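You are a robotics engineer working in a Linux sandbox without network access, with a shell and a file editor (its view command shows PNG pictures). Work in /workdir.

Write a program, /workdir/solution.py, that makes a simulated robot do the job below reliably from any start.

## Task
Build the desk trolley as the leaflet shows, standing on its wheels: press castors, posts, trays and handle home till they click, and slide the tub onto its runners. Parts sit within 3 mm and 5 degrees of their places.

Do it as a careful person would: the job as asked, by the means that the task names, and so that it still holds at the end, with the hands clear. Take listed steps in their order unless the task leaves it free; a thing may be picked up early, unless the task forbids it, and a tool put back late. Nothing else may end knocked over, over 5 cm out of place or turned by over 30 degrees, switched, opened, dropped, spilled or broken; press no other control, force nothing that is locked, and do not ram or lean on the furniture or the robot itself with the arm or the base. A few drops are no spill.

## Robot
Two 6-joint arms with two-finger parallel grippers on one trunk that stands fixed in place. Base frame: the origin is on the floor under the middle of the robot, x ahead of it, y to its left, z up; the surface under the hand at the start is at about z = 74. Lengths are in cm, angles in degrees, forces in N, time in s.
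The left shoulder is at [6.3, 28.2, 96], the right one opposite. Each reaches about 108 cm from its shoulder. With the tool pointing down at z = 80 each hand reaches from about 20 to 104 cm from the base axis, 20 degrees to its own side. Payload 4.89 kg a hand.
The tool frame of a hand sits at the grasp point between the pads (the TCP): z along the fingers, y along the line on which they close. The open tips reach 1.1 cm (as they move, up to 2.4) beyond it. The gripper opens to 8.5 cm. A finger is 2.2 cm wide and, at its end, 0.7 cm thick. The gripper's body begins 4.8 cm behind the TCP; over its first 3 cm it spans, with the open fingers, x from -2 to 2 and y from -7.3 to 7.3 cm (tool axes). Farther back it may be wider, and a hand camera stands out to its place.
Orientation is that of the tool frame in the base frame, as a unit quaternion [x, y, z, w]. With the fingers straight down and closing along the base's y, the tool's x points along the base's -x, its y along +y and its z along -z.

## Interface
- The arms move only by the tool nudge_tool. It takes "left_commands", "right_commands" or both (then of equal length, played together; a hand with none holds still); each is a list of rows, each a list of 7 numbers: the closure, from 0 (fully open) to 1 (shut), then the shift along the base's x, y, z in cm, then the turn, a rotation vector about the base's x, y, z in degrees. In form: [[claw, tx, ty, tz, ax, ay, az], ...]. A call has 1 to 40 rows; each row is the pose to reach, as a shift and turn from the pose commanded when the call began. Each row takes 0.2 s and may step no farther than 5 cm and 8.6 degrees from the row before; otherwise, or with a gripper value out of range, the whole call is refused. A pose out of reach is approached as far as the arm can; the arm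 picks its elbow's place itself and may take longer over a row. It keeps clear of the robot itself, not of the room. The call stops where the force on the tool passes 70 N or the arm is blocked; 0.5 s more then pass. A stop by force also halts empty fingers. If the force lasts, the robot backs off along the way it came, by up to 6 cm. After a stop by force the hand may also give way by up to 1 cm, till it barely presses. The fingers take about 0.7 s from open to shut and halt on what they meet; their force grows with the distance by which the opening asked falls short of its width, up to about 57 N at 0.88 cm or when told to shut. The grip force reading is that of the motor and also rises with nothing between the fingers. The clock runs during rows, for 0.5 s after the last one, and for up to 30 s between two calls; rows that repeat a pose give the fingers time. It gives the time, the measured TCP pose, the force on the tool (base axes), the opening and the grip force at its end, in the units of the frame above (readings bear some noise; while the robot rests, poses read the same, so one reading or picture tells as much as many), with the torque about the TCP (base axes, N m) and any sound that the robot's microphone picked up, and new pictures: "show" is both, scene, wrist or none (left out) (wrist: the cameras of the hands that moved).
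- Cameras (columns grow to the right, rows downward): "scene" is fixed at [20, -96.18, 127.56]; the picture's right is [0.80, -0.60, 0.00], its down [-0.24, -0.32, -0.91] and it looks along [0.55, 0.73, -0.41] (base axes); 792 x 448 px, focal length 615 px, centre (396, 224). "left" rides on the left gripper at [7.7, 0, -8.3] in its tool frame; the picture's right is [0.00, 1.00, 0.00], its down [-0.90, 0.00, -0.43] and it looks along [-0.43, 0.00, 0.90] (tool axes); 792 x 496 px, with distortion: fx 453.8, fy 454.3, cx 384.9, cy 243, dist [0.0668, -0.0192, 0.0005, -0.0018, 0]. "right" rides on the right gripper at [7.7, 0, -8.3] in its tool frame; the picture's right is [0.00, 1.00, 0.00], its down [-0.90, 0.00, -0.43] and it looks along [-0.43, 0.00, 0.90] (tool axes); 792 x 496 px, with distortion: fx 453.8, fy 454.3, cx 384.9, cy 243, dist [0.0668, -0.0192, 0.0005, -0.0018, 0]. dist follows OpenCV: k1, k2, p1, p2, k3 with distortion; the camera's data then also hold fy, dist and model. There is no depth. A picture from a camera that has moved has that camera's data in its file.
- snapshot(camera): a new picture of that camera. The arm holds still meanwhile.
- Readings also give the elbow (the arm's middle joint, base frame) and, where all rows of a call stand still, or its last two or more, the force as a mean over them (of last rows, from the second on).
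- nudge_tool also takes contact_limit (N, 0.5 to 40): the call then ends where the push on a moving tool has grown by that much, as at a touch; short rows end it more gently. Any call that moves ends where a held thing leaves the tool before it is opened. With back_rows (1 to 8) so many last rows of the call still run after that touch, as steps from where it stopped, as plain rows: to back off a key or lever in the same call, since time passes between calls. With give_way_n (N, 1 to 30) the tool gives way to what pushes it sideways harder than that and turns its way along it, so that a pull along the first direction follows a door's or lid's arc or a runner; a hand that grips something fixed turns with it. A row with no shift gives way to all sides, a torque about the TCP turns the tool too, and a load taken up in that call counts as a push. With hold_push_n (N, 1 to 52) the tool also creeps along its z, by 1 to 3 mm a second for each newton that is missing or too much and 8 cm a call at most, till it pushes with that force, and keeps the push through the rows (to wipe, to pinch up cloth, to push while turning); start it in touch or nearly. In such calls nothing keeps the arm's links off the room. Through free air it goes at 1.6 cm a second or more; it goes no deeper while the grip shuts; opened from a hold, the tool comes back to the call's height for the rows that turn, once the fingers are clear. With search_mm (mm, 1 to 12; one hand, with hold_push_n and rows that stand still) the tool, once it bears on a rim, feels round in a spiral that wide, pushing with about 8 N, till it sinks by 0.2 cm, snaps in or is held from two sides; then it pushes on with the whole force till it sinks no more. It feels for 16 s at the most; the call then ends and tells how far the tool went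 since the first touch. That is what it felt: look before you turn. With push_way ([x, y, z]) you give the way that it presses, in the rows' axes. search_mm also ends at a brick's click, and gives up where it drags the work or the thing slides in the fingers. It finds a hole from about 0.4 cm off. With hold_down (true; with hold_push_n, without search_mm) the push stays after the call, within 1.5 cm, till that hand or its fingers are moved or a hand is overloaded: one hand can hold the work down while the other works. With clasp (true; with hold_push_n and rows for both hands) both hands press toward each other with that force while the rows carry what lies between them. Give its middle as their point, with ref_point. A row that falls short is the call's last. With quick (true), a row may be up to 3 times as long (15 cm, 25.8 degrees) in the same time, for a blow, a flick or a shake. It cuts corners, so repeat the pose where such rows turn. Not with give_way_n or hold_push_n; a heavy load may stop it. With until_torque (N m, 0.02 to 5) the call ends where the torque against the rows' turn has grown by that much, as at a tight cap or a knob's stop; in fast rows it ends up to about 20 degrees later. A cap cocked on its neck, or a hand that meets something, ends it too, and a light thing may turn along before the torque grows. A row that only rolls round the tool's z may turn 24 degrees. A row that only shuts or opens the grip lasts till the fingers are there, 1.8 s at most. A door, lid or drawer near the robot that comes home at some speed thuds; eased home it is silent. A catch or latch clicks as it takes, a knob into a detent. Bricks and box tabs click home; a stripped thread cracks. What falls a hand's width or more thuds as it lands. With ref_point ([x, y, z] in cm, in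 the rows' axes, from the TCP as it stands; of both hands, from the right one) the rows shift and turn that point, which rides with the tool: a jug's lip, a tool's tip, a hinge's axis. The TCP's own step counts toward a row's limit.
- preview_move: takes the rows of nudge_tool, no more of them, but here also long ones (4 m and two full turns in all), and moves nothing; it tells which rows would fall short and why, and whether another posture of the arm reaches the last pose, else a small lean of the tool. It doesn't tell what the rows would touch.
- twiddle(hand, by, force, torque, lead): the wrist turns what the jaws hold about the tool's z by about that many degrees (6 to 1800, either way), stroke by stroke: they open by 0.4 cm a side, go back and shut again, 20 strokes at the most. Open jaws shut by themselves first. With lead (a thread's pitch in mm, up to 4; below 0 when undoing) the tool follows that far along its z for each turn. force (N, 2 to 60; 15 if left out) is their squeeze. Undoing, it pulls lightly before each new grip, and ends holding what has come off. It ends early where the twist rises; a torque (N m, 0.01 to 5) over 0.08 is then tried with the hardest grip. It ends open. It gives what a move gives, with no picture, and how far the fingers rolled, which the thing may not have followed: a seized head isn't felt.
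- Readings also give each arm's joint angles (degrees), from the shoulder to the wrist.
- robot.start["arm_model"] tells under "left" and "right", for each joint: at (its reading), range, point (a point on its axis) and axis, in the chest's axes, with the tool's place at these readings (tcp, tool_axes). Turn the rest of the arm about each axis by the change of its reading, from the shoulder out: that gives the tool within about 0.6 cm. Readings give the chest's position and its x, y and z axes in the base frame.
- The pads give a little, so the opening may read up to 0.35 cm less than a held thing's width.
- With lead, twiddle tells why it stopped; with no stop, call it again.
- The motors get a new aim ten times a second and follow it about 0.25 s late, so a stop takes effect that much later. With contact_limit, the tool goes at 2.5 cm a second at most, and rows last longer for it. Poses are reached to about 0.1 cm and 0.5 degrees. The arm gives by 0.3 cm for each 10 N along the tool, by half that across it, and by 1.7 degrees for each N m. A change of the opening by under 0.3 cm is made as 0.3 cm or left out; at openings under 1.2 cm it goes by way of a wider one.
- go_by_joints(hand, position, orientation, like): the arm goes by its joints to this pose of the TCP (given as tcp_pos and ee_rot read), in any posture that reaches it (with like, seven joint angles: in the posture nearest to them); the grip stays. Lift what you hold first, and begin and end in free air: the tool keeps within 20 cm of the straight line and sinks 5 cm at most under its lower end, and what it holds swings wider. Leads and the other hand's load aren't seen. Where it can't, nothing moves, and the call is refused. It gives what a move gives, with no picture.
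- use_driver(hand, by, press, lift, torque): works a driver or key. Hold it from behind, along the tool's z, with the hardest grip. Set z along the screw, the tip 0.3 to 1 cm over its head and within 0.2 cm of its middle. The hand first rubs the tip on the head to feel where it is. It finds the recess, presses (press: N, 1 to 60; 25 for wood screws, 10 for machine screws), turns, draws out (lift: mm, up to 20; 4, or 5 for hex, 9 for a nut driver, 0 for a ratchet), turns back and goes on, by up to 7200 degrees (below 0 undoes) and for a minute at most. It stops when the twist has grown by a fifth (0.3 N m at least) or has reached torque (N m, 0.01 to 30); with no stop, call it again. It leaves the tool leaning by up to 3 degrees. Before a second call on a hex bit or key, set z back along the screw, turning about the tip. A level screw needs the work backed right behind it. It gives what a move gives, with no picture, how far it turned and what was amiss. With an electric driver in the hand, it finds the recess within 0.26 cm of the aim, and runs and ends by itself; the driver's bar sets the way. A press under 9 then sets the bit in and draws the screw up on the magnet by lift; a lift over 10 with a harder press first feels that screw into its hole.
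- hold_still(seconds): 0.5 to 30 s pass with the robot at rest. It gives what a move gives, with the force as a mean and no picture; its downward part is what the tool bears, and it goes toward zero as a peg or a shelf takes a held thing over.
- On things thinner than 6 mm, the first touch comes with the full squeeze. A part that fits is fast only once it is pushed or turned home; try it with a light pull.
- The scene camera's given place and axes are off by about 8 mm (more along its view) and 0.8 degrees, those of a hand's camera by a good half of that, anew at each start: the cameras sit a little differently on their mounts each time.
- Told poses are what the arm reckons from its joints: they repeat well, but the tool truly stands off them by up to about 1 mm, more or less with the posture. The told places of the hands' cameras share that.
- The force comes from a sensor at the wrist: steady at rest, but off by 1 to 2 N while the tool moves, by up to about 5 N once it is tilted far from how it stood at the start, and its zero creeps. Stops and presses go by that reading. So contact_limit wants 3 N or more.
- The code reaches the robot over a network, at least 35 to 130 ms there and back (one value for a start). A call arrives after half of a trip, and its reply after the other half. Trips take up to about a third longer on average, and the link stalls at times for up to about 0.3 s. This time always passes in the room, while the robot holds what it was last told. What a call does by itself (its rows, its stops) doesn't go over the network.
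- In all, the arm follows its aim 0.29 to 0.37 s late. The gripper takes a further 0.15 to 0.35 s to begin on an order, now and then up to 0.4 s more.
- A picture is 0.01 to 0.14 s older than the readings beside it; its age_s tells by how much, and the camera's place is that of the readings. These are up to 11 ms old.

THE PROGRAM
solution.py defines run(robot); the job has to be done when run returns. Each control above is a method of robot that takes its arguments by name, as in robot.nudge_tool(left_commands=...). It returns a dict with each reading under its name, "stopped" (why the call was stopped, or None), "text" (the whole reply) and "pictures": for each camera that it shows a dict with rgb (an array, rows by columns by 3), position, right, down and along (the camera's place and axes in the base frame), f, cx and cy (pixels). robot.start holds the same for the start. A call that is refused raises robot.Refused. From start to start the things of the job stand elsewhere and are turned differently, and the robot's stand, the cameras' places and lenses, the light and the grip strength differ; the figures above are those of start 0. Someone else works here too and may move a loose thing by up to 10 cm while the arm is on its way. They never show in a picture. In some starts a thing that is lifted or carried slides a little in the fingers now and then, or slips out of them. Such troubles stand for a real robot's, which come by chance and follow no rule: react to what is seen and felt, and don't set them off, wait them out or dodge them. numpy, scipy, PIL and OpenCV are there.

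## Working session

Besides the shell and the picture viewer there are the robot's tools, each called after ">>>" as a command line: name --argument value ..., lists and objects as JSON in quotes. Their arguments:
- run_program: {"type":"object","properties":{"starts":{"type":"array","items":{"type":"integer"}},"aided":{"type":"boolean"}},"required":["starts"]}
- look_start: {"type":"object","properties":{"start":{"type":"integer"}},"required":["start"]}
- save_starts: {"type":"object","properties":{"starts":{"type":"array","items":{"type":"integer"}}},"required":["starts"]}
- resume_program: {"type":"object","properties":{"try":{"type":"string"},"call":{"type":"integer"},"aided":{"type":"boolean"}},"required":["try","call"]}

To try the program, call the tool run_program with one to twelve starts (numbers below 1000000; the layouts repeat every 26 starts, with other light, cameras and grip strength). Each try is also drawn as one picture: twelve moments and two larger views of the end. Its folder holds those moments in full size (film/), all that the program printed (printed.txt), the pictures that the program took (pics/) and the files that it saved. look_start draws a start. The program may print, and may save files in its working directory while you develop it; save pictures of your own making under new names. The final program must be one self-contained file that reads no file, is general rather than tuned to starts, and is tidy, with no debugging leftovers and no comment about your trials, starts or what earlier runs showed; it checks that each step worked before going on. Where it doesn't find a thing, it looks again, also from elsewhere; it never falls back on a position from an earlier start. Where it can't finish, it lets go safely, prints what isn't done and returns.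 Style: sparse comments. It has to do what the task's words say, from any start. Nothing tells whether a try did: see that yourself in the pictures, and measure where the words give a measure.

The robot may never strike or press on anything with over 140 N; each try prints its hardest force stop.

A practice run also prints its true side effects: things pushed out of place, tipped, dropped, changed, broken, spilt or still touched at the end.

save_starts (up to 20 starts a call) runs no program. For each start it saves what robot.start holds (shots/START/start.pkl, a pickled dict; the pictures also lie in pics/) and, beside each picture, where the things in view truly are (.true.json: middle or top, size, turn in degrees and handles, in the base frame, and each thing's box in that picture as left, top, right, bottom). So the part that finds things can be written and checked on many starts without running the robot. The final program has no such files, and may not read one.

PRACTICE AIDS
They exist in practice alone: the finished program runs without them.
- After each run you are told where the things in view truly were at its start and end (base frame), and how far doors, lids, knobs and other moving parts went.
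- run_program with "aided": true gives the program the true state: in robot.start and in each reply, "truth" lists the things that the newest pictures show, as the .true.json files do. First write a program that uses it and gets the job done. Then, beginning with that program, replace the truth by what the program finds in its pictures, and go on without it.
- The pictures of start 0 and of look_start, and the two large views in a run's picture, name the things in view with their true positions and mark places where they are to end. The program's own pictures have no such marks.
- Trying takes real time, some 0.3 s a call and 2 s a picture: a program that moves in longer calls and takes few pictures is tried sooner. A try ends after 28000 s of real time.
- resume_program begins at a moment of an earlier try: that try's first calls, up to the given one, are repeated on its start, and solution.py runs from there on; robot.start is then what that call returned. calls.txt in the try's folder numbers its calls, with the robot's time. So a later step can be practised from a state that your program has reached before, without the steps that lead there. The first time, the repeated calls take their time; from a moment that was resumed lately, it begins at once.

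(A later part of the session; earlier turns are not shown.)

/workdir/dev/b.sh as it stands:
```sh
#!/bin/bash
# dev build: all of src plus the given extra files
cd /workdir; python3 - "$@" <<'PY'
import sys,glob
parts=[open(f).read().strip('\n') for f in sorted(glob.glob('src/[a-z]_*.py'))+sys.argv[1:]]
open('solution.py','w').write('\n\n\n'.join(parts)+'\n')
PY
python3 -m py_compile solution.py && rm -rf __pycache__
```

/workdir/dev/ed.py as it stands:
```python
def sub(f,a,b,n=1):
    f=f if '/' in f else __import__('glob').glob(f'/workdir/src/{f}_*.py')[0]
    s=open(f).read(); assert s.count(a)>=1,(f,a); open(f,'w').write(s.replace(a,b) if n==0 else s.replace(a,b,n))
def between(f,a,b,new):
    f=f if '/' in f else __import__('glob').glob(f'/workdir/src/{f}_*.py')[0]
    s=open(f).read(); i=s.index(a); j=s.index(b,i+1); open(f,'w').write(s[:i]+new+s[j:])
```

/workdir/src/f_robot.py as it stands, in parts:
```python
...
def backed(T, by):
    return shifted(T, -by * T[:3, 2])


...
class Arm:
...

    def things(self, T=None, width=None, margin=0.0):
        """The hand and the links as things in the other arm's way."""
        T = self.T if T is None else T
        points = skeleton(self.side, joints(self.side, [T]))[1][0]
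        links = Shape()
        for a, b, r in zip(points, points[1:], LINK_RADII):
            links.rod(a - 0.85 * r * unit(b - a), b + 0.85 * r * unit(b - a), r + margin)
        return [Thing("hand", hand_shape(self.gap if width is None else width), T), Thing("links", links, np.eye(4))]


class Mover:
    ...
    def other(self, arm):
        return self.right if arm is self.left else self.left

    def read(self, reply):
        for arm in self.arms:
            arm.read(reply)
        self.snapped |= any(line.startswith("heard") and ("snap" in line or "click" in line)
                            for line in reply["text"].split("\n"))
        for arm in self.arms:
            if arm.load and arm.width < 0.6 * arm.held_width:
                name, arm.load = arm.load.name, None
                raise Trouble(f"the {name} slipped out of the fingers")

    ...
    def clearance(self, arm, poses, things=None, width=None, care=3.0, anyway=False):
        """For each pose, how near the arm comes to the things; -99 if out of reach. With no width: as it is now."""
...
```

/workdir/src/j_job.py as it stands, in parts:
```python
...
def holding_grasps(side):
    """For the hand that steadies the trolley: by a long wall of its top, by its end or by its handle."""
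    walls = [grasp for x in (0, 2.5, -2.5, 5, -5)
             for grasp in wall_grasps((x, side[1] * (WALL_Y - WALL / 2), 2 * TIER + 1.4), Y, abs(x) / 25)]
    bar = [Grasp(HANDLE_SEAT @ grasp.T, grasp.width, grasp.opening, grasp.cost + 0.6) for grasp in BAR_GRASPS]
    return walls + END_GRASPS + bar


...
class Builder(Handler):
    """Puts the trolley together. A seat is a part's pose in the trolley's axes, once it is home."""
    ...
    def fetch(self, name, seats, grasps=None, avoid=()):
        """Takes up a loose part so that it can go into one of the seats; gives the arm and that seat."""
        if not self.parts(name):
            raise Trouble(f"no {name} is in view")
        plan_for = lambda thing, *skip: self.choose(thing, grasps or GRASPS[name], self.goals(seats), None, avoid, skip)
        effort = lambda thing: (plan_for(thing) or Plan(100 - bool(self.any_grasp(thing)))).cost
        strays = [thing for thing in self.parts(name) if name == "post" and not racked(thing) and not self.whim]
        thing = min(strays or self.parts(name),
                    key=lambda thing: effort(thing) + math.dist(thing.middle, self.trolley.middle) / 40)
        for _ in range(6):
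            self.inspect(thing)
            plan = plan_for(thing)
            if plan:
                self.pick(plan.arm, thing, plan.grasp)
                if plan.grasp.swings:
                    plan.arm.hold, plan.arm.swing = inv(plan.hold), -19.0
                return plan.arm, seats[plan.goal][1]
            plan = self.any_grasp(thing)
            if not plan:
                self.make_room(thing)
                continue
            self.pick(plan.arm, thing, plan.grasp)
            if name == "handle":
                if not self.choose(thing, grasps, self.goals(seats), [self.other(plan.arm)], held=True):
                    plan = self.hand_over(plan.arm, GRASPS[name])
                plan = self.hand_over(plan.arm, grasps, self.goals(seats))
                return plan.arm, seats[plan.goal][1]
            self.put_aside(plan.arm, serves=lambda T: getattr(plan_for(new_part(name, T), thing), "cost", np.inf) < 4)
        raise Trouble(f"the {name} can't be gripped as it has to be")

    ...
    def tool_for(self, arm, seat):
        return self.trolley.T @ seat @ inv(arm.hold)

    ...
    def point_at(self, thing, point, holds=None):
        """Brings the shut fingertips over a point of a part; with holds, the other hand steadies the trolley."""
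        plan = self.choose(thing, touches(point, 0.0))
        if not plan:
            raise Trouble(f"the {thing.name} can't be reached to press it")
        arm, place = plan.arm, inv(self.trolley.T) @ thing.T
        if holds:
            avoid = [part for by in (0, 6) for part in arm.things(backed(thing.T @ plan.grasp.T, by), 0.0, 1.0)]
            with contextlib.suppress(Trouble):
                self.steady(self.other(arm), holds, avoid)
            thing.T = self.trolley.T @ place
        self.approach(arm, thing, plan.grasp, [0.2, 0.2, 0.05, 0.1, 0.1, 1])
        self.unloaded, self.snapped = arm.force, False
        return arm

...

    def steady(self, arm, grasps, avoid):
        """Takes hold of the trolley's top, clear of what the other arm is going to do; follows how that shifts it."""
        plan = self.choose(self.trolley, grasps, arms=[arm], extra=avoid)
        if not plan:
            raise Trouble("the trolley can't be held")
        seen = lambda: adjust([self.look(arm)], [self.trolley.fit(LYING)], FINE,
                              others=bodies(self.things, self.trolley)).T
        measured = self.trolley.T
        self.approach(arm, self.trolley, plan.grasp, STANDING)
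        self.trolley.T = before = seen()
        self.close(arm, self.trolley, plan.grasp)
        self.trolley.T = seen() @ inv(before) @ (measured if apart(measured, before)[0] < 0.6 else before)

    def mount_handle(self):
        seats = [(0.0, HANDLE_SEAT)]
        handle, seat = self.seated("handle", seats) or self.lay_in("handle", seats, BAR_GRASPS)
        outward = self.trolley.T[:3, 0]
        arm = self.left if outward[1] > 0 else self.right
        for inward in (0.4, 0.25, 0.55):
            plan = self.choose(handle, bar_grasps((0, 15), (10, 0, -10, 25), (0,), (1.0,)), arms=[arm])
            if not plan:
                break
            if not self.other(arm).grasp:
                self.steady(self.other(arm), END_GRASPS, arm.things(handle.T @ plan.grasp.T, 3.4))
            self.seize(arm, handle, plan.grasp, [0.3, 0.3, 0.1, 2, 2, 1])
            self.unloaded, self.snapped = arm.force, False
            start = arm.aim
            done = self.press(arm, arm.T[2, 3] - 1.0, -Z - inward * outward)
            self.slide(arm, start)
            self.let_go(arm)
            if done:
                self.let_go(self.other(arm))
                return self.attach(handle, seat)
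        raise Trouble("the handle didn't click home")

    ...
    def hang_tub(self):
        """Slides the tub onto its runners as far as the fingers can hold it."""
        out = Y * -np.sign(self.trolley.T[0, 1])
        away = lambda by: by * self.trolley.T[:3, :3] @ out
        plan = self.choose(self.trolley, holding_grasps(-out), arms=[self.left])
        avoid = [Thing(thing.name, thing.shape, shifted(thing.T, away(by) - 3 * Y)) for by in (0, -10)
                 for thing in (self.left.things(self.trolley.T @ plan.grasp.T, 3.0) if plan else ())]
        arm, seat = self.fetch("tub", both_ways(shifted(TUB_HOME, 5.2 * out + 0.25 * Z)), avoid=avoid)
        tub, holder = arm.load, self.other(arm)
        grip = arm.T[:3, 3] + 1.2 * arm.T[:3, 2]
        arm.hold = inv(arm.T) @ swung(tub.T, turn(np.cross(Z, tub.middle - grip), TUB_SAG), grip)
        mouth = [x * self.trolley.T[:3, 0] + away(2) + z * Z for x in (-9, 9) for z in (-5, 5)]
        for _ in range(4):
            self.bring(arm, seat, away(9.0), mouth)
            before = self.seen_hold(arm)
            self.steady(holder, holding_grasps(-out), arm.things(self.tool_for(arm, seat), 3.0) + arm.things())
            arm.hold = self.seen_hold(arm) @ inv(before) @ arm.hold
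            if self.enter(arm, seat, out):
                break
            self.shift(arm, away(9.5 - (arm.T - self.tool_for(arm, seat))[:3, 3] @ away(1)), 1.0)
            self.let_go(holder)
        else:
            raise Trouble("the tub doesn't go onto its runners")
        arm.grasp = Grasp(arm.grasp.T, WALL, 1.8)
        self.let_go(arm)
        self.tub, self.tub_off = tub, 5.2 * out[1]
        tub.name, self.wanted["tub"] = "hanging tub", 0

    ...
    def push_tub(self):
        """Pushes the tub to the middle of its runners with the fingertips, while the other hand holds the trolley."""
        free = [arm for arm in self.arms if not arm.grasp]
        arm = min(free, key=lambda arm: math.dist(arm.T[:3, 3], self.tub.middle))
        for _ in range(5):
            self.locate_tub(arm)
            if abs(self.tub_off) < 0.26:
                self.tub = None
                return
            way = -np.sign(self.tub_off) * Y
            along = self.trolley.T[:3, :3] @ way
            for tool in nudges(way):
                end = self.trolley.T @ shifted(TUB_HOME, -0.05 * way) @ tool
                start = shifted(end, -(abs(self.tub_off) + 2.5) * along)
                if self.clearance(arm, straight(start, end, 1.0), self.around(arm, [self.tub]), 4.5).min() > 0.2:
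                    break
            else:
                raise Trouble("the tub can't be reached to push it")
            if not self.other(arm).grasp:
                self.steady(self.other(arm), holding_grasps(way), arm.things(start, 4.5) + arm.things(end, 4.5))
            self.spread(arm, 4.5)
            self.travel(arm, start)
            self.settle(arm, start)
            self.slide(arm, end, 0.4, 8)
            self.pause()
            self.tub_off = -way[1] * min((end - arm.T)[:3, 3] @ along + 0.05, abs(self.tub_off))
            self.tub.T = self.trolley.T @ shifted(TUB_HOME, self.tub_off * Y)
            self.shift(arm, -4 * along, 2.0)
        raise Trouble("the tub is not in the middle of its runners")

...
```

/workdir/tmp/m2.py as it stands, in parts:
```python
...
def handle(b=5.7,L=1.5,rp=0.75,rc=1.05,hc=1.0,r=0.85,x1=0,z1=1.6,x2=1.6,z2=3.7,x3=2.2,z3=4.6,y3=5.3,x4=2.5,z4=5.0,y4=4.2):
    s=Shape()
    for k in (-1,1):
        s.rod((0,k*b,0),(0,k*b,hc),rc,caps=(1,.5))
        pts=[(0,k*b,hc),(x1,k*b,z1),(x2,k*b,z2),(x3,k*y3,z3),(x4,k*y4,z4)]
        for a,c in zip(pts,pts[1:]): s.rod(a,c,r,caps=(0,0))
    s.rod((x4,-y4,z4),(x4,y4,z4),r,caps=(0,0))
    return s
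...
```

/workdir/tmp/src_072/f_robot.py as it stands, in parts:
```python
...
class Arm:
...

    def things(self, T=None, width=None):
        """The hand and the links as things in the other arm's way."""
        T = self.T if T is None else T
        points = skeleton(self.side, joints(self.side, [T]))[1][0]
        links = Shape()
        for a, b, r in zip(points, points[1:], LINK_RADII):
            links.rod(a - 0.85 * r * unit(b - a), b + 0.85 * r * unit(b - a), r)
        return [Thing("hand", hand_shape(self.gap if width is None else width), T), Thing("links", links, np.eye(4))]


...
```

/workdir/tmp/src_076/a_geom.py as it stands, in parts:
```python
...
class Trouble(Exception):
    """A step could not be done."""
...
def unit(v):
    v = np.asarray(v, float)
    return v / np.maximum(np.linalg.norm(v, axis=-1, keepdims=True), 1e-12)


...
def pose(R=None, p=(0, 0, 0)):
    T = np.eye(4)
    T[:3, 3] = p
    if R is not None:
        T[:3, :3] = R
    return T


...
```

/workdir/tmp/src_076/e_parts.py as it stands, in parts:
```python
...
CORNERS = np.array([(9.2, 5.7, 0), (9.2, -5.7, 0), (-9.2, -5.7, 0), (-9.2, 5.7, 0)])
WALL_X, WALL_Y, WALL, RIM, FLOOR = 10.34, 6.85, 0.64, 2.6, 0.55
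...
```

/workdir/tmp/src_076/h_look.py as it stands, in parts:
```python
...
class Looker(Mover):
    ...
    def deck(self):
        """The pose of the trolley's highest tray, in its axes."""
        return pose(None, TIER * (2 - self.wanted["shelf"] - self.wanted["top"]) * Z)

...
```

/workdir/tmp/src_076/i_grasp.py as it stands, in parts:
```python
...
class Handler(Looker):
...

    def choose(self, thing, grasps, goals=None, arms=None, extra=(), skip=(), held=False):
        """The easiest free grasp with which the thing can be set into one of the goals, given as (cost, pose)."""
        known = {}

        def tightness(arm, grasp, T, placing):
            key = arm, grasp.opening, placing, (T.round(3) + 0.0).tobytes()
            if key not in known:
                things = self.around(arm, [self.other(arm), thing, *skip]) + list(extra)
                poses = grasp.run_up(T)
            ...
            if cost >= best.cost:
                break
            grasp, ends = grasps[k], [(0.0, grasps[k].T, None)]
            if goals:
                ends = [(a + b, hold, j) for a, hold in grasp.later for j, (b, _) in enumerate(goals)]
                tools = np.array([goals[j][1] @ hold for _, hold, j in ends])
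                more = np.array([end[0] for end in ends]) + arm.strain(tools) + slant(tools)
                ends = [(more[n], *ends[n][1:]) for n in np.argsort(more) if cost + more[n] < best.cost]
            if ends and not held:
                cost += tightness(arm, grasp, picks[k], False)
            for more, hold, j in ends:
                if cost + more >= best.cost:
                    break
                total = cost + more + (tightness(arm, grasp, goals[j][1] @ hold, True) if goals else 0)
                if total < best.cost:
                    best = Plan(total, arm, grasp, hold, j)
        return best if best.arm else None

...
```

```bash
cd /workdir; for d in runs/0[4-7]*_start*; do if grep -q "slipped" $d/printed.txt 2>/dev/null; then n=$(head -1 $d/calls.txt | cut -c1-20); echo "$(basename $d) | $(grep slipped $d/printed.txt | sed 's/ slipped out of the fingers//; s/the //' | tr '\n' ',') | $(tail -1 $d/printed.txt | cut -c1-50) | $(grep -B1 -m1 'slipped' $d/log.txt 2>/dev/null | head -1 | cut -c1-20) $(grep -m1 'held th' $d/log.txt | sed 's/.*held th//' | cut -c1-26)"; fi; done
```

```text
049_start106 | post; looking again, | Not done: 1 x post, 1 x top, 1 x handle, 1 x tub | [625 p114 116s]    t  [74.62, 2.02, 102.4] [0.5
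057_start130 | post; looking again,post; looking again,tub; looking again, | The trolley is built. | [356 p65 116s]    tr  [64.11, 28.3, 96.37] [0.4
057_start142 | post; looking again, | The trolley is built. | [499 p92 157s]    tr  [70.76, 21.86, 99.33] [-0
057_start150 | top; looking again, | The trolley is built. | [570 p90 128s]    ST  [90.38, -44.74, 82.54] [0
058_start210 | post; looking again,post; looking again, | The trolley is built. | [333 p62 92s]    tra  [70.84, 20.7, 96.35] [0.6
058_start211 | castor; looking again,post; looking again, | The trolley is built. | [190 p48 73s]    tra  [62.72, -6.63, 83.12] [-1
059_start260 | castor; looking again,castor; looking again, | Not done: 6 x post, 1 x shelf, 1 x top, 1 x handle | [73 p30 52s] DROP ca 
059_start264 | castor; looking again,castor; looking again,base; looking again, | Not done: 8 x post, 1 x shelf, 1 x top, 1 x handle | [72 p30 52s] DROP ca 
059_start267 | castor; looking again,base; looking again, | Not done: 8 x post, 1 x shelf, 1 x top, 1 x handle | [154 p42 77s] DROP c 
059_start268 | post; looking again,post; looking again,shelf; looking again,post; looking again,top; looking again,handle; looking again,tub; looking again, | The trolley is built. | [366 p78 125s]    he 
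059_start270 | castor; looking again,base; looking again,base; looking again, | Not done: 8 x post, 1 x shelf, 1 x top, 1 x handle | [73 p30 53s] DROP ca  [68.53, 32.1, 91.98] [0.5
059_start272 | castor; looking again,castor; looking again, | Not done: 7 x post, 1 x shelf, 1 x top, 1 x handle | [200 p58 97s] DROP c i [79.66, -12.39, 96.06] [
059_start273 | base; looking again, | Not done: 8 x post, 1 x shelf, 1 x top, 1 x handle | [271 p54 76s]    tra  [85.17, -16.19, 78.52] [1
059_start275 | castor; looking again,castor; looking again, | Not done: 2 x castor, 8 x post, 1 x shelf, 1 x top | [73 p30 58s] DROP ca 
059_start276 | castor; looking again,base; looking again, | Not done: 8 x post, 1 x shelf, 1 x top, 1 x handle | [156 p42 62s] DROP c 
059_start278 | castor; looking again,castor; looking again,handle; looking again,handle; looking again,post; looking again,post; looking again,post; looking again,shelf; looking again,post; looking again, | Not done: 2 x post, 1 x top, 1 x handle, 1 x tub | [159 p44 86s] DROP c  [68.93, -23.45, 82.06] [-
059_start280 | base; looking again, | Not done: 8 x post, 1 x shelf, 1 x top, 1 x handle | [246 p53 77s]    tra 
059_start282 | castor; looking again,base; looking again, | Not done: 8 x post, 1 x shelf, 1 x top, 1 x handle | [248 p66 107s] DROP  
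060_start286 | post,post,post, | The trolley is built. | [437 p92 148s]    tr 
060_start288 | post,post,post, | Not done: 2 x post, 1 x top, 1 x handle, 1 x tub | [375 p69 94s] DROP p 
060_start289 | post,post,shelf,shelf,post, | Not done: 3 x post, 1 x top, 1 x handle, 1 x tub | [315 p61 82s]    tra i [86.58, 38.62, 81.42] [0
060_start290 | post,post,post,post, | Not done: 2 x post, 1 x top, 1 x handle, 1 x tub | [313 p60 84s]    tra i [57.94, -1.46, 83.33] [0
060_start291 | post,post,post,post, | Not done: 3 x post, 1 x top, 1 x handle, 1 x tub | [307 p61 86s]    tra 
060_start297 | castor, | Not done: 6 x post, 1 x shelf, 1 x top, 1 x handle | [158 p42 72s]    tra  [79.01, -14.93, 84.71] [1
060_start298 | post,post,post,post,post, | Not done: 1 x post, 1 x top, 1 x handle, 1 x tub | [280 p57 86s]    tra i [71.46, 32.82, 99.04] [0
060_start299 | post,post,post,post,post, | Not done: 3 x post, 1 x top, 1 x handle, 1 x tub | [336 p72 113s]    tr 
060_start302 | castor,post,post,post, | Not done: 1 x post, 1 x top, 1 x handle, 1 x tub | [113 p36 56s]    tra  [62.72, -11.44, 83.85] [-
060_start304 | post,post,post,post, | Not done: 2 x post, 1 x top, 1 x handle, 1 x tub | [313 p61 85s]    tra 
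060_start307 | post,post,post,post,post, | Not done: 3 x post, 1 x top, 1 x handle, 1 x tub | [313 p60 92s]    tra 
060_start311 | post,post, | Not done: 1 x post, 1 x top, 1 x handle, 1 x tub | [308 p60 83s]    tra 
068_start312 | post,post, | the post slipped out of the fingers | [315 p60 55s]    tra 
068_start314 | post,post,post,post,post, | the post slipped out of the fingers | [376 p80 69s]    tra  [86.47, -22.01, 78.5] [0.
068_start315 | post,post, | Not done: 1 x post, 1 x top, 1 x handle, 1 x tub | [543 p86 59s] DROP p 
068_start317 | post,post, | the post slipped out of the fingers | [726 p126 82s] DROP  
068_start323 | post,post,post,post, | the post slipped out of the fingers | [319 p64 67s]    tra 
068_start324 | post,post,post,post,post,post, | Not done: 1 x post, 1 x top, 1 x handle, 1 x tub | [370 p76 66s]    tra i [62.74, -6.23, 79.88] [1
068_start325 | post,shelf,post,post, | the post slipped out of the fingers | [288 p56 44s]    tra  [67.91, -16.75, 80.0] [-0
068_start328 | post,post,post, | the post slipped out of the fingers | [328 p73 62s]    tra  [73.61, 24.54, 102.42] [3
068_start330 | castor,post,post,post,post, | Not done: 1 x post, 1 x top, 1 x handle, 1 x tub | [162 p55 71s]    tra  [68.1, -17.79, 84.61] [-0
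068_start333 | post,post,post, | the post slipped out of the fingers | [339 p63 53s]    tra 
068_start335 | post,post, | the post slipped out of the fingers | [354 p63 51s]    tra 
068_start337 | post,post, | the post slipped out of the fingers | [363 p66 50s]    tra 
069_start340 | top,top, | The trolley is built. | [693 p126 100s]    t  [87.74, -52.7, 95.99] [-0
069_start341 | castor, | Not done: 4 x post, 1 x top, 1 x handle, 1 x tub | [690 p180 218s]    S  [83.3, 1.81, 78.33] [0.8,
069_start347 | handle, | The trolley is built. | [669 p106 92s]    tr i [86.08, 17.98, 82.97] [-
070_start361 | shelf, | The trolley is built. | [430 p72 55s]    tra i [90.45, 20.35, 96.21] [0
072_start364 | castor, | The trolley is built. | [112 p36 47s]    tra 
072_start365 | post, | The trolley is built. | [331 p63 57s]    tra  [75.71, 4.57, 92.76] [-0.
076_start375 | post, | Not done: 1 x post, 1 x top, 1 x handle, 1 x tub | [313 p61 54s]    tra  [78.47, 11.96, 92.46] [0.
076_start381 | castor, | The trolley is built. | [238 p64 63s]    STO  [66.6, -26.55, 81.8] [-0.
```

```bash
cd /workdir; grep -B4 -A6 "missed the tub" runs/076_start379/log.txt | cut -c1-230; echo; grep -B4 -A6 "didn't get" runs/076_start381/log.txt | cut -c1-230; echo; for r in 076_start382 072_start369 072_start371; do grep -B3 -A5 "missed the castor" runs/$r/log.txt | cut -c1-230; echo; done
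```

```text
[807 p135 88s] == step 17 wall 1266
[807 p135 88s] hang_tub
[807 p135 89s]    inspect -> tub(70.19 -52.68 73.99 y97.4 t0.0) pics [134] scores [0.67]
[815 p136 90s]    approach -> right tub(71.10 -51.78 74.04 y97.4 t0.4) G(w0.6 o3.0 c0.32) tool (65.25 -53.02 78.83 y-82.6 t169.8) pics [135] scores [0.86]
[818 p136 90s] !! close the fingers missed the tub pics [135] scores [0.86]
[818 p136 90s] recover
[854 p148 93s]    take_stock -> base(78.89 -12.28 79.12 y-90.6 t0.0) tub(76.54 -47.67 73.99 y97.0 t0.0) 3 0
[854 p148 93s] hang_tub
[854 p148 94s]    inspect -> tub(76.54 -47.67 73.99 y97.0 t0.0) pics [138, 137] scores [0.45]
[861 p149 95s]    approach -> right tub(76.54 -47.61 74.08 y97.0 t0.1) G(w0.6 o3.0 c0.32) tool (70.74 -48.78 78.89 y-82.8 t169.7) pics [148] scores [0.81]
[863 p149 95s]    close -> 0.68

[95 p32 33s] == step 2 wall 277
[95 p32 33s] mount_castor [9.2 5.7 0. ]
[102 p35 36s]    inspect -> castor(77.29 -33.80 75.06 y-139.0 t52.5) pics [34, 32, 33] scores [0.73]
[108 p36 37s]    STOP row 4 (right hand): touch; the  [75.32, -35.57, 79.41] [-0.5, -0.5, 2.1]
[109 p36 37s] !! approach the fingers didn't get to the castor pics [35] scores [0.72]
[109 p36 37s] recover
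[137 p48 51s]    take_stock -> base(86.49 -1.65 76.60 y89.9 t179.9) shelf(98.16 36.05 74.02 y67.8 t0.0) top(95.12 -29.79 75.10 y-22.2 t0.0) tub(73.82 -50.75 74.03 y13.1 t0.1) handle(99.28 10.57 76.52 y-22.4 t133.1) castor(75.71 -4
[137 p48 51s] mount_castor [9.2 5.7 0. ]
[144 p51 54s]    inspect -> castor(71.00 -34.16 75.02 y-5.8 t51.8) pics [49, 50, 48] scores [0.66]
[151 p52 54s]    approach -> right castor(71.05 -34.17 74.92 y-5.5 t52.0) G(w2.7 o4.2 c-0.00) tool (73.59 -34.40 76.99 y174.0 t176.1) pics [51] scores [0.73]
[153 p52 54s]    close -> 2.69

[96 p32 33s] mount_castor [-9.2 -5.7  0. ]
[103 p35 37s]    inspect -> castor(65.69 -12.67 75.06 y64.2 t52.5) pics [32, 34, 33] scores [0.64]
[109 p36 38s]    approach -> right castor(65.70 -12.64 74.92 y64.2 t52.5) G(w2.7 o4.2 c-0.00) tool (66.82 -10.45 76.96 y-116.3 t175.6) pics [35] scores [0.74]
[112 p36 38s] !! close the fingers missed the castor pics [35] scores [0.74]
[112 p36 38s] recover
[139 p48 52s]    take_stock -> base(81.75 -11.45 76.65 y89.6 t179.9) shelf(92.59 24.70 73.99 y31.2 t0.0) top(92.09 -49.68 75.11 y79.0 t0.1) tub(73.25 -49.97 74.01 y92.4 t0.0) handle(99.30 -9.79 76.56 y-163.2 t134.1) castor(68.77 -
[139 p48 52s] mount_castor [-9.2 -5.7  0. ]
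[149 p51 55s]    inspect -> castor(68.75 -19.81 75.05 y103.3 t52.8) pics [49, 48, 50] scores [0.64]
[156 p52 55s]    approach -> right castor(68.72 -19.77 74.99 y103.4 t52.5) G(w2.7 o4.2 c-0.00) tool (68.14 -17.31 77.00 y-76.4 t175.8) pics [51] scores [0.75]

[176 p44 46s] mount_castor [ 9.2 -5.7  0. ]
[182 p47 49s]    inspect -> castor(95.65 -14.07 75.00 y-10.0 t52.2) pics [46, 45, 44] scores [0.66]
[188 p48 49s]    approach -> right castor(95.63 -14.11 74.96 y-10.8 t51.9) G(w2.7 o4.2 c-0.00) tool (97.55 -14.57 77.00 y-11.6 t160.1) pics [47] scores [0.76]
[191 p48 49s] !! close the fingers missed the castor pics [47] scores [0.76]
[191 p48 49s] recover
[219 p60 58s]    take_stock -> base(81.72 -6.24 76.61 y90.1 t179.9) shelf(93.58 34.68 74.01 y126.7 t0.0) top(96.97 -40.10 75.10 y-173.3 t0.0) tub(72.56 -45.69 74.02 y120.0 t0.0) handle(92.03 10.18 76.53 y-94.7 t133.2) castor(94.85
[219 p60 58s] mount_castor [ 9.2 -5.7  0. ]
[227 p63 61s]    inspect -> castor(94.89 -22.14 75.05 y115.0 t52.0) pics [61, 60, 62] scores [0.68]
[234 p64 61s]    approach -> right castor(94.89 -22.14 74.98 y114.9 t51.9) G(w2.7 o4.2 c-0.00) tool (93.86 -19.90 77.05 y-64.1 t176.3) pics [63] scores [0.75]

[96 p32 41s] mount_castor [-9.2 -5.7  0. ]
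[103 p35 46s]    inspect -> castor(78.30 -23.48 74.99 y93.8 t51.5) pics [33, 32, 34] scores [0.72]
[109 p36 46s]    approach -> right castor(78.35 -23.59 74.84 y95.0 t49.7) G(w2.7 o4.2 c0.60) tool (78.02 -21.20 77.96 y95.8 t178.4) pics [35] scores [0.77]
[112 p36 46s] !! close the fingers missed the castor pics [35] scores [0.77]
[112 p36 46s] recover
[139 p48 63s]    take_stock -> base(81.66 -6.43 76.58 y89.1 t179.9) shelf(99.18 21.80 73.98 y175.0 t0.0) top(89.00 -39.52 75.11 y-86.0 t0.0) tub(70.29 -48.12 74.03 y65.0 t0.0) handle(84.85 15.43 75.22 y-167.6 t102.1) castor(87.64 
[139 p48 63s] mount_castor [-9.2 -5.7  0. ]
[146 p51 68s]    inspect -> castor(87.62 -26.08 75.00 y151.5 t52.3) pics [49, 48, 50] scores [0.63]
[153 p52 68s]    approach -> right castor(87.60 -26.09 74.95 y153.0 t52.3) G(w2.7 o4.2 c-0.00) tool (85.38 -25.02 76.89 y-27.1 t175.7) pics [51] scores [0.77]
```

```bash
cd /workdir; cat src/c_kin.py; grep -n "steady" dev/rec.py tmp/d3.py; sed -n 1,80p tmp/d3.py
```

```text
# ---------------------------------------------------------------- the arms' joints

SHOULDER = np.array([6.0, -42.0, 96.0])
UPPER_ARM, FOREARM, WRIST_SIDE, WRIST_LINK, TOOL_LENGTH = 42.5, 39.2, 13.4, 10.0, 24.2
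JOINT_LOW = np.array([-165, -90, 14, -61, 12, -171.0])
JOINT_HIGH = np.array([165, 107, 159, 269, 155, 171.0])
LENS = pose(turn(Y, -25.4) @ turn(Z, 90), (7.68, 0, -8.29))


def mirrored(side, T):
    """The left arm is the right one's mirror image."""
    M = pose(MIRROR)
    return M @ T @ M if side > 0 else np.asarray(T)


def turns(k, degrees):
    c, s = np.cos(np.radians(degrees)), np.sin(np.radians(degrees))
    R = np.tile(np.eye(3), (len(c), 1, 1))
    i, j = (k + 1) % 3, (k + 2) % 3
    R[:, i, i], R[:, i, j], R[:, j, i], R[:, j, j] = c, -s, s, c
    return R


def joints(side, poses):
    """Joint angles for tool poses; a pose out of reach gives the stretched arm."""
    T = mirrored(side, np.asarray(poses))
    w = T[:, :3, 3] - TOOL_LENGTH * T[:, :3, 2] - SHOULDER
    rho = np.maximum(np.hypot(w[:, 0], w[:, 1]), WRIST_SIDE + 0.1)
    pan = np.degrees(np.arctan2(w[:, 1], w[:, 0]) - np.arcsin(WRIST_SIDE / rho))
    M = turns(2, -pan) @ T[:, :3, :3] @ DOWN
    pitch = np.arctan2(M[:, 0, 2], M[:, 2, 2])
    r = np.sqrt(rho ** 2 - WRIST_SIDE ** 2) - WRIST_LINK * np.cos(pitch)
    z = w[:, 2] + WRIST_LINK * np.sin(pitch)
    elbow = np.arccos(np.clip((r * r + z * z - UPPER_ARM ** 2 - FOREARM ** 2) / (2 * UPPER_ARM * FOREARM), -1, 1))
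    lift = np.arctan2(r, z) - np.arctan2(FOREARM * np.sin(elbow), UPPER_ARM + FOREARM * np.cos(elbow))
    rest = [lift, elbow, lift + elbow - pitch, np.arccos(np.clip(-M[:, 1, 2], -1, 1)),
            -np.arctan2(M[:, 1, 0], M[:, 1, 1])]
    return np.column_stack([pan, np.degrees(rest).T])


def leeway(q):
    """Degrees to the nearest joint limit; below 0 where the pose can't be had."""
    return np.minimum(q - JOINT_LOW, JOINT_HIGH - q).min(-1)


def skeleton(side, q):
    """Tool poses, and the corners of the arm from the shoulder to the wrist, for joint angles."""
    a, b = np.radians(q[:, 1]), np.radians(q[:, 1] + q[:, 2])
    pan, pitch = turns(2, q[:, 0]), turns(1, q[:, 1] + q[:, 2] - q[:, 3])
    elbow = UPPER_ARM * np.column_stack([np.sin(a), 0 * a, np.cos(a)])
    end = elbow + FOREARM * np.column_stack([np.sin(b), 0 * b, np.cos(b)])
    side_step = WRIST_SIDE * Y
    points = np.stack([0 * elbow + side_step, elbow + side_step, elbow, end, end + side_step,
                       end + side_step + WRIST_LINK * pitch[:, :, 0]], 1)
    points = points @ pan.transpose(0, 2, 1) + SHOULDER
    T = np.tile(np.eye(4), (len(q), 1, 1))
    T[:, :3, :3] = pan @ pitch @ turns(0, 90 - q[:, 4]) @ DOWN @ turns(2, q[:, 5])
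    T[:, :3, 3] = points[:, -1] + TOOL_LENGTH * T[:, :3, 2]
    return mirrored(side, T), points * (1, -side, 1)


def course(side, A, B, step):
    """Poses on a straight line from A to B, turning the way that the joints allow."""
    qa, qb = joints(side, [A, B])
    far, bent = apart(A, B)
    plain = bent < 25 and abs(qb[5] - qa[5]) < 120
    n = int(max(1, np.ceil(far / step), np.ceil(bent / 6.5)))
    while True:
        t = np.linspace(0, 1, n + 1)[:, None]
        T = skeleton(side, qa + (qb - qa) * t)[0]
        if plain:
            swing = np.radians(turn_vector(B[:3, :3] @ A[:3, :3].T))
            T[:, :3, :3] = Rotation.from_rotvec(t * swing).as_matrix() @ A[:3, :3]
        T[:, :3, 3] = A[:3, 3] + (B[:3, 3] - A[:3, 3]) * t
        T[0], T[-1] = A, B
        worst = max(apart(*pair)[1] for pair in zip(T, T[1:]))
        if worst < 7:
            return T[1:]
        n = int(np.ceil(n * worst / 6.5))


def leaning(yaw, lean=0.0):
    """Tool axes with the fingers down, then leant toward yaw; the camera is on the other side."""
    return turn(Z, yaw) @ turn(Y, -lean) @ DOWN


def sighting(point, distance, yaw, pitch, roll=0.0):
    """The tool pose whose camera has the point in view, clear of the fingers."""
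    axes = turn(Z, yaw) @ turn(Y, -pitch) @ turn(Z, roll)
    R = axes @ turn(Y, 25.4 - 5) @ DOWN
    return pose(R, point + axes[:, 2] * distance - R @ LENS[:3, 3])
dev/rec.py:66:for n in 'mount_castor mount_post mount_tray mount_handle hang_tub push_tub turn_over carry_base move_trolley coax rub drag_to_edge drag make_room clear_away recover put_aside hand_over steady poke set_down fetch persist'.split(): traced(n,before=n not in('fetch','persist'))
dev/rec.py:68:traced('steady',lambda s,r,*a:[show(s.trolley),*keep()],False)
from dry import *
import traceback
def go(n):
    b=dry(builder(n,None)); out=[]; t0=time.process_time()
    def pick(arm,thing,grasp,_p=b.pick): out.append(arm.name[0].upper()+('x' if thing.name=='castor' and not grasp.swings else '')); _p(arm,thing,grasp)
    b.pick=pick
    for nm,tag in (('make_room','+room'),('drag','+drag'),('put_aside','+put'),('hand_over','+pass'),('clear_away','+clr')):
        def w(*a,_f=getattr(b,nm),_t=tag,**k): out.append(_t+(':'+a[0].name[:3] if _t=='+clr' else '')); return _f(*a,**k)
        setattr(b,nm,w)
    def travel(arm,goal,*a,_t=b.travel):
        A=arm.aim
        try: _t(arm,goal,*a)
        except Trouble: out.append(f'\n   travel {arm.name} {arm.load and arm.load.name} {P4(A)} -> {P4(goal)} {b.clearance(arm,[A,goal]).round(2)} q {joints(arm.side,[A,goal]).round(0).tolist()} other {P4(b.other(arm).T)}\n'); raise
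    b.travel=travel
    def persist(step,*a):
        if step.__name__=='<lambda>': return
        t=time.process_time(); out.append(' '+step.__name__.replace('mount_','')[:2])
        if os.environ.get('QUICK') and step.__name__=='mount_post': b.attach(b.parts('post')[0],flat(*a[0][:2],a[1]*TIER+RIM,0)); out.pop(); return
        try: step(*a)
        except Trouble as e:
            out.append(f'[!{e}]'); cv2.imwrite(f'/workdir/tmp/fail_{n}.png',__import__('plan').plan_img(b,label=n))
            for arm in b.arms: arm.grasp=arm.load=None
            raise
        if time.process_time()-t>6: out.append('(%.0fs)'%(time.process_time()-t))
        if step.__name__=='turn_over': out.append('<%.0f,%.0f,%.0f>'%(b.trolley.T[0,3]-b.table.edge,b.trolley.T[1,3],heading(b.trolley.T[:3,0])))
    b.persist=persist; b.calibrate=lambda: None
    try: b.build(); b.withdraw()
    except Trouble: pass
    except Exception: out.append(traceback.format_exc()[-200:])
    print(n,''.join(out),b.robot.calls,'%.0fs'%(time.process_time()-t0),flush=True)
if __name__=='__main__':
    import multiprocessing as mp
    mp.Pool(2).map(go,sys.argv[1:] or sorted([f[:-4] for f in os.listdir('states')],key=int),1)
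```

```bash
cd /workdir; PYTHONPATH=dev python3 - <<'E'
from ed import *
sub('f','''    def things(self, T=None, width=None, margin=0.0):''','''    def things(self, T=None, width=None):''')
sub('f','''b + 0.85 * r * unit(b - a), r + margin)''','''b + 0.85 * r * unit(b - a), r)''')
sub('i','''extra=(), skip=(), held=False):''','''extra=(), skip=(), held=False, suits=bool):''')
sub('i','''            if ends and not held:
                cost += tightness(arm, grasp, picks[k], False)
''','''            if ends and not held:
                cost += tightness(arm, grasp, picks[k], False) if suits(grasp) else np.inf
''')
sub('j','''            avoid = [part for by in (0, 6) for part in arm.things(backed(thing.T @ plan.grasp.T, by), 0.0, 1.0)]
            with contextlib.suppress(Trouble):
                self.steady(self.other(arm), holds, avoid)
''','''            with contextlib.suppress(Trouble):
                self.steady(self.other(arm), holds, [backed(thing.T @ plan.grasp.T, by) for by in (0, 6)], 0.0)
''')
between('j','''    def steady(self, arm, grasps, avoid):''','''        if not plan:
            raise Trouble("the trolley can't be held")''','''    def steady(self, arm, grasps, work, width):
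        """Takes hold of the trolley, clear of the other hand's poses of work; follows how that shifts it."""
        worker = self.other(arm)
        avoid = [thing for T in work for thing in worker.things(T, width)]
        room = lambda grasp: self.clearance(worker, work, arm.things(self.trolley.T @ grasp.T, 0.7), width, anyway=True)
        plan = self.choose(self.trolley, grasps, arms=[arm], extra=avoid, suits=lambda grasp: room(grasp).min() > 0.5)
''')
sub('j','''END_GRASPS, arm.things(handle.T @ plan.grasp.T, 3.4))''','''END_GRASPS, [handle.T @ plan.grasp.T], 3.4)''')
sub('j','''holding_grasps(-out), arm.things(self.tool_for(arm, seat), 3.0) + arm.things())''','''holding_grasps(-out), [self.tool_for(arm, seat), arm.T], 3.0)''')
sub('j','''holding_grasps(way), arm.things(start, 4.5) + arm.things(end, 4.5))''','''holding_grasps(way), [start, end], 4.5)''')
E
grep -n -A16 "def steady" src/j_job.py; awk 'length>120' src/*.py; cat tmp/dry.py | head -70
```

```text
333:    def steady(self, arm, grasps, work, width):
334-        """Takes hold of the trolley, clear of the other hand's poses of work; follows how that shifts it."""
335-        worker = self.other(arm)
336-        avoid = [thing for T in work for thing in worker.things(T, width)]
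337-        room = lambda grasp: self.clearance(worker, work, arm.things(self.trolley.T @ grasp.T, 0.7), width, anyway=True)
338-        plan = self.choose(self.trolley, grasps, arms=[arm], extra=avoid, suits=lambda grasp: room(grasp).min() > 0.5)
339-        if not plan:
340-            raise Trouble("the trolley can't be held")
341-        seen = lambda: adjust([self.look(arm)], [self.trolley.fit(LYING)], FINE,
342-                              others=bodies(self.things, self.trolley)).T
343-        measured = self.trolley.T
344-        self.approach(arm, self.trolley, plan.grasp, STANDING)
345-        self.trolley.T = before = seen()
346-        self.close(arm, self.trolley, plan.grasp)
347-        self.trolley.T = seen() @ inv(before) @ (measured if apart(measured, before)[0] < 0.6 else before)
348-
349-    def mount_handle(self):
"""Planning-only robot: moves as told, sees everything as believed."""
from pv import *
import pv, time
G=pv.__dict__
class Fake:
    Refused=KeyError
    def __init__(s,b): s.b=b; s.calls=0; s.rows=0; s.st={a.name:[a.T.copy(),a.width] for a in b.arms}
    def reply(s):
        r=dict(text='heard: snap',stopped=None); s.calls+=1
        for h,(T,w) in s.st.items():
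            r[h+'_ee_rot']=Rotation.from_matrix(T[:3,:3]).as_quat(); r[h+'_tcp_pos']=T[:3,3]; r[h+'_ft_force']=[0,0,0]; r[h+'_grip_width']=w
        return r
    def hold_still(s,**k): return s.reply()
    def nudge_tool(s,**k):
        for a in s.b.arms:
            if a.name+'_commands' in k:
                rows=np.array(k[a.name+'_commands']); row=rows[-1]; T=s.st[a.name][0]; s.rows+=len(rows)
                assert np.linalg.norm(np.diff(np.vstack([np.zeros(7),rows]),axis=0)[:,1:4],axis=1).max()<5
                s.st[a.name]=[pose(Rotation.from_rotvec(np.radians(row[4:])).as_matrix()@T[:3,:3],T[:3,3]+row[1:4]),a.grasp.width if a.grasp and row[0]==1 else 8.5*(1-row[0])]
        return s.reply()
class V:
    def __init__(s,arm): s.eye=(arm.T@LENS)[:3,3]; s.camera=arm.camera
def fake_adjust(views,fits,*a,**k):
    for f in fits: f.score=1
    return fits[0]
G['confirm']=lambda *a,**k: True
G['adjust']=fake_adjust
G["fit_loose"]=lambda views,thing,*a: fake_adjust(views,[thing.fit(LOOSE)])
Mover.look=lambda s,arm: V(arm)
def dry(b): b.robot=Fake(b); return b
G['refit']=lambda views,fit,*a,**k: fake_adjust(views,[fit])
G['register']=lambda views,fits,*a,**k: (fake_adjust(views,fits),fits)[1]
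Looker.inspect_castors=lambda *a: None
Builder.enter=lambda s,arm,seat,out: s.slide(arm,s.tool_for(arm,seat))
def _ft(self,views): self.trolley.T=self.levelled(self.trolley.T)
Looker.find_trolley=_ft
Builder.rolled=bool(os.environ.get('ROLLED'))
```

```bash
cd /workdir; dev/b.sh; cd tmp; cat >> dry.py <<'E'
def _lp(self):
    self._n=getattr(self,'_n',0)+1
    return [(self.deck@pose(None,c+RIM*Z),np.array([0.15,0.1,0])) for c in CORNERS] if self._n%2 and os.environ.get('LEAN') else []
Builder.leaning_posts=_lp
_st=Builder.steady
def _steady(self,*a):
    try: _st(self,*a)
    except Trouble as e: print('   [steady: %s]'%e, sys._getframe(1).f_code.co_name, flush=True); raise
Builder.steady=_steady
E
head -12 pv.py; time OMP_NUM_THREADS=1 QUICK=1 LEAN=1 timeout 560 python3 d3.py 2>&1 | cut -c1-250
```

```text
#!/usr/bin/env python3
"""pv.py RUN n n n [-k zoom] [-c cols] [-raw] [-z size]: logged pictures with their fits -> tmp/a.png"""
import sys; sys.path.insert(0,'/workdir/tmp')
from dv import *
load_src('abcdefghij',globals())
def P4(T): return '(%.2f %.2f %.2f y%.1f t%.1f)'%(*T[:3,3],heading(T[:3,0]),angle(T[:3,2],Z))
def mkshape(d):
    s=Shape(); s.__dict__.update(d); s.tubes=[t if len(t)==6 else (*t,np.zeros(3)) for t in s.tubes]; return s
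_c={}
def pics(run):
    if run not in _c: _c[run]=pickle.load(open((glob.glob(f'/workdir/runs/{run}/pics.pkl')+glob.glob(f'/workdir/runs/{run}*/pics.pkl'))[0],'rb'))
    return _c[run]
Traceback (most recent call last):
  File "/workdir/tmp/d3.py", line 33, in <module>
    mp.Pool(2).map(go,sys.argv[1:] or sorted([f[:-4] for f in os.listdir('states')],key=int),1)
                                      ~~~~~~^^^^^^^^^^^^^^^^^^^^^^^^^^^^^^^^^^^^^^^^^^^^^^^^
ValueError: invalid literal for int() with base 10: 'cam_069_start342'
real	0m0.825s
user	0m0.679s
sys	0m0.062s
```

```bash
cd /workdir/tmp; time OMP_NUM_THREADS=1 QUICK=1 LEAN=1 timeout 560 python3 d3.py $(seq 0 25) 2>&1 | cut -c1-250
```

```text
   [steady: the trolley can't be held] point_at
   [steady: the trolley can't be held] point_at
   [steady: the trolley can't be held] point_at
1  caR caR caR caR tu+clr:hanR+put+dragLL<19,-11,-90> trL trR haL+pass haR pu 578 13s
0  caR caR caR caR tu+dragLL<19,-12,-90> trL trR haR haR pu 563 14s
   [steady: the trolley can't be held] point_at
   [steady: the trolley can't be held] point_at
   [steady: the trolley can't be held] point_at
   [steady: the trolley can't be held] point_at
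   [steady: the trolley can't be held] point_at
   [steady: the trolley can't be held] point_at
   [steady: the trolley can't be held] point_at
   [steady: the trolley can't be held] point_at
2  caR caR caR caRx+putR tu+dragLR<19,-23,-90> trL trR haR haR pu 504 18s
3  caR caR caR caR tu+clr:hanR+put+dragLL<19,-6,-90> trL trR haR+pass(6s) haR pu 605 19s
   [steady: the trolley can't be held] point_at
   [steady: the trolley can't be held] point_at
4  caR caL caL caR tu+dragLL<19,-2,-90> trL trR haL haR pu 546 14s
5  caR caR caR caR tu+clr:hanL+put+dragLL<19,-7,-90> trL trR haL+pass haR pu 595 13s
6  caR caR caR ca+room+dragR tu+clr:hanL+put+dragLL<19,-8,-90> trL trR haL+pass haR pu 626 15s
   [steady: the trolley can't be held] point_at
   [steady: the trolley can't be held] point_at
   [steady: the trolley can't be held] point_at
   [steady: the trolley can't be held] point_at
   [steady: the trolley can't be held] point_at
   [steady: the trolley can't be held] point_at
7  caR caR caLx+putRx ca+room+dragLx tu+dragLL<19,-6,-90> trL trR haL+pass haR pu 620 29s
8  caR caR caR ca+room+dragR tu+dragLR<19,-21,-90> trL trR haR haR pu 520 19s
   [steady: the trolley can't be held] point_at
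10  caR caR caR ca+room+dragRx tu+dragLL<19,-5,-90> trL trR haL haR pu 591 16s
9  caL caL caL caRx+putRx tu+clr:hanL+put+dragLL<19,-6,-90> trL trR haL+pass haR pu 620 23s
11  caR caR caR caR tu+clr:hanL+put+dragLL<19,-6,-90> trL trR haL+pass haR pu 593 12s
   [steady: the trolley can't be held] point_at
   [steady: the trolley can't be held] point_at
12  caR caR caR caR tu+dragLL<19,-7,-90> trL trR haR haR pu 581 15s
   [steady: the trolley can't be held] point_at
   [steady: the trolley can't be held] point_at
13  caR caR caR caR tu+dragLR<19,-17,-90> trL trR haR haR pu 533 16s
   [steady: the trolley can't be held] point_at
   [steady: the trolley can't be held] point_at
   [steady: the trolley can't be held] point_at
   [steady: the trolley can't be held] point_at
14  caR caR caRx ca+room+dragRx tu+clr:hanR+put+dragLL<19,-15,-90> trL trR haL+pass haR pu 587 20s
15  caR caR caR caLx tu+clr:hanL+put+dragLL<19,-11,-90> trL trR haL+pass haR pu 596 17s
   [steady: the trolley can't be held] point_at
16  caR caR caR caR tu+dragLL<19,-12,-90> trL trR haL haR pu 562 13s
17  caR caR caR caRx tu+clr:hanL+put+dragLL<19,-2,-90> trL trR haL+pass haR pu 584 13s
   [steady: the trolley can't be held] point_at
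18  caR caR caR caR tu+clr:hanR+put+dragLL<19,-12,-90> trL trR haR+pass haR pu 600 15s
   [steady: the trolley can't be held] point_at
19  caR caR caR ca+room+clr:tubR+putRx tu+dragLL<19,-11,-90> trL trR haL+pass haR pu 593 20s
20  caR caR caR caR tu+dragLL<19,-12,-90> trL trR haL+pass haR pu 575 13s
   [steady: the trolley can't be held] point_at
   [steady: the trolley can't be held] point_at
   [steady: the trolley can't be held] point_at
   [steady: the trolley can't be held] point_at
   [steady: the trolley can't be held] point_at
   [steady: the trolley can't be held] point_at
   [steady: the trolley can't be held] point_at
   [steady: the trolley can't be held] point_at
22  caR caR caR caR tu+dragLL<19,-17,-90> trL trR haL haR pu 554 16s
21  caR caR caR caR tu+clr:hanL+put+dragLR<19,-21,-90> trR trR haL+pass haR pu 534 18s
   [steady: the trolley can't be held] point_at
   [steady: the trolley can't be held] point_at
   [steady: the trolley can't be held] point_at
   [steady: the trolley can't be held] point_at
   [steady: the trolley can't be held] point_at
   [steady: the trolley can't be held] point_at
23  caR caR caR caR tu+clr:hanR+put+dragLR<19,-21,-90> trL trR haR+pass+pass haR pu 550 16s
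   [steady: the trolley can't be held] point_at
   [steady: the trolley can't be held] point_at
   [steady: the trolley can't be held] point_at
   [steady: the trolley can't be held] point_at
   [steady: the trolley can't be held] point_at
24  caR caRx caLx+putL(7s) caR tu+dragLL<19,1,-90> trL trR haL haR pu 560 26s
25  caR caR caR caR tu+clr:hanL+put+dragLR<19,-16,-90> trL trR haL+pass haR pu 578 14s
real	3m42.481s
user	7m14.908s
sys	0m1.960s
```

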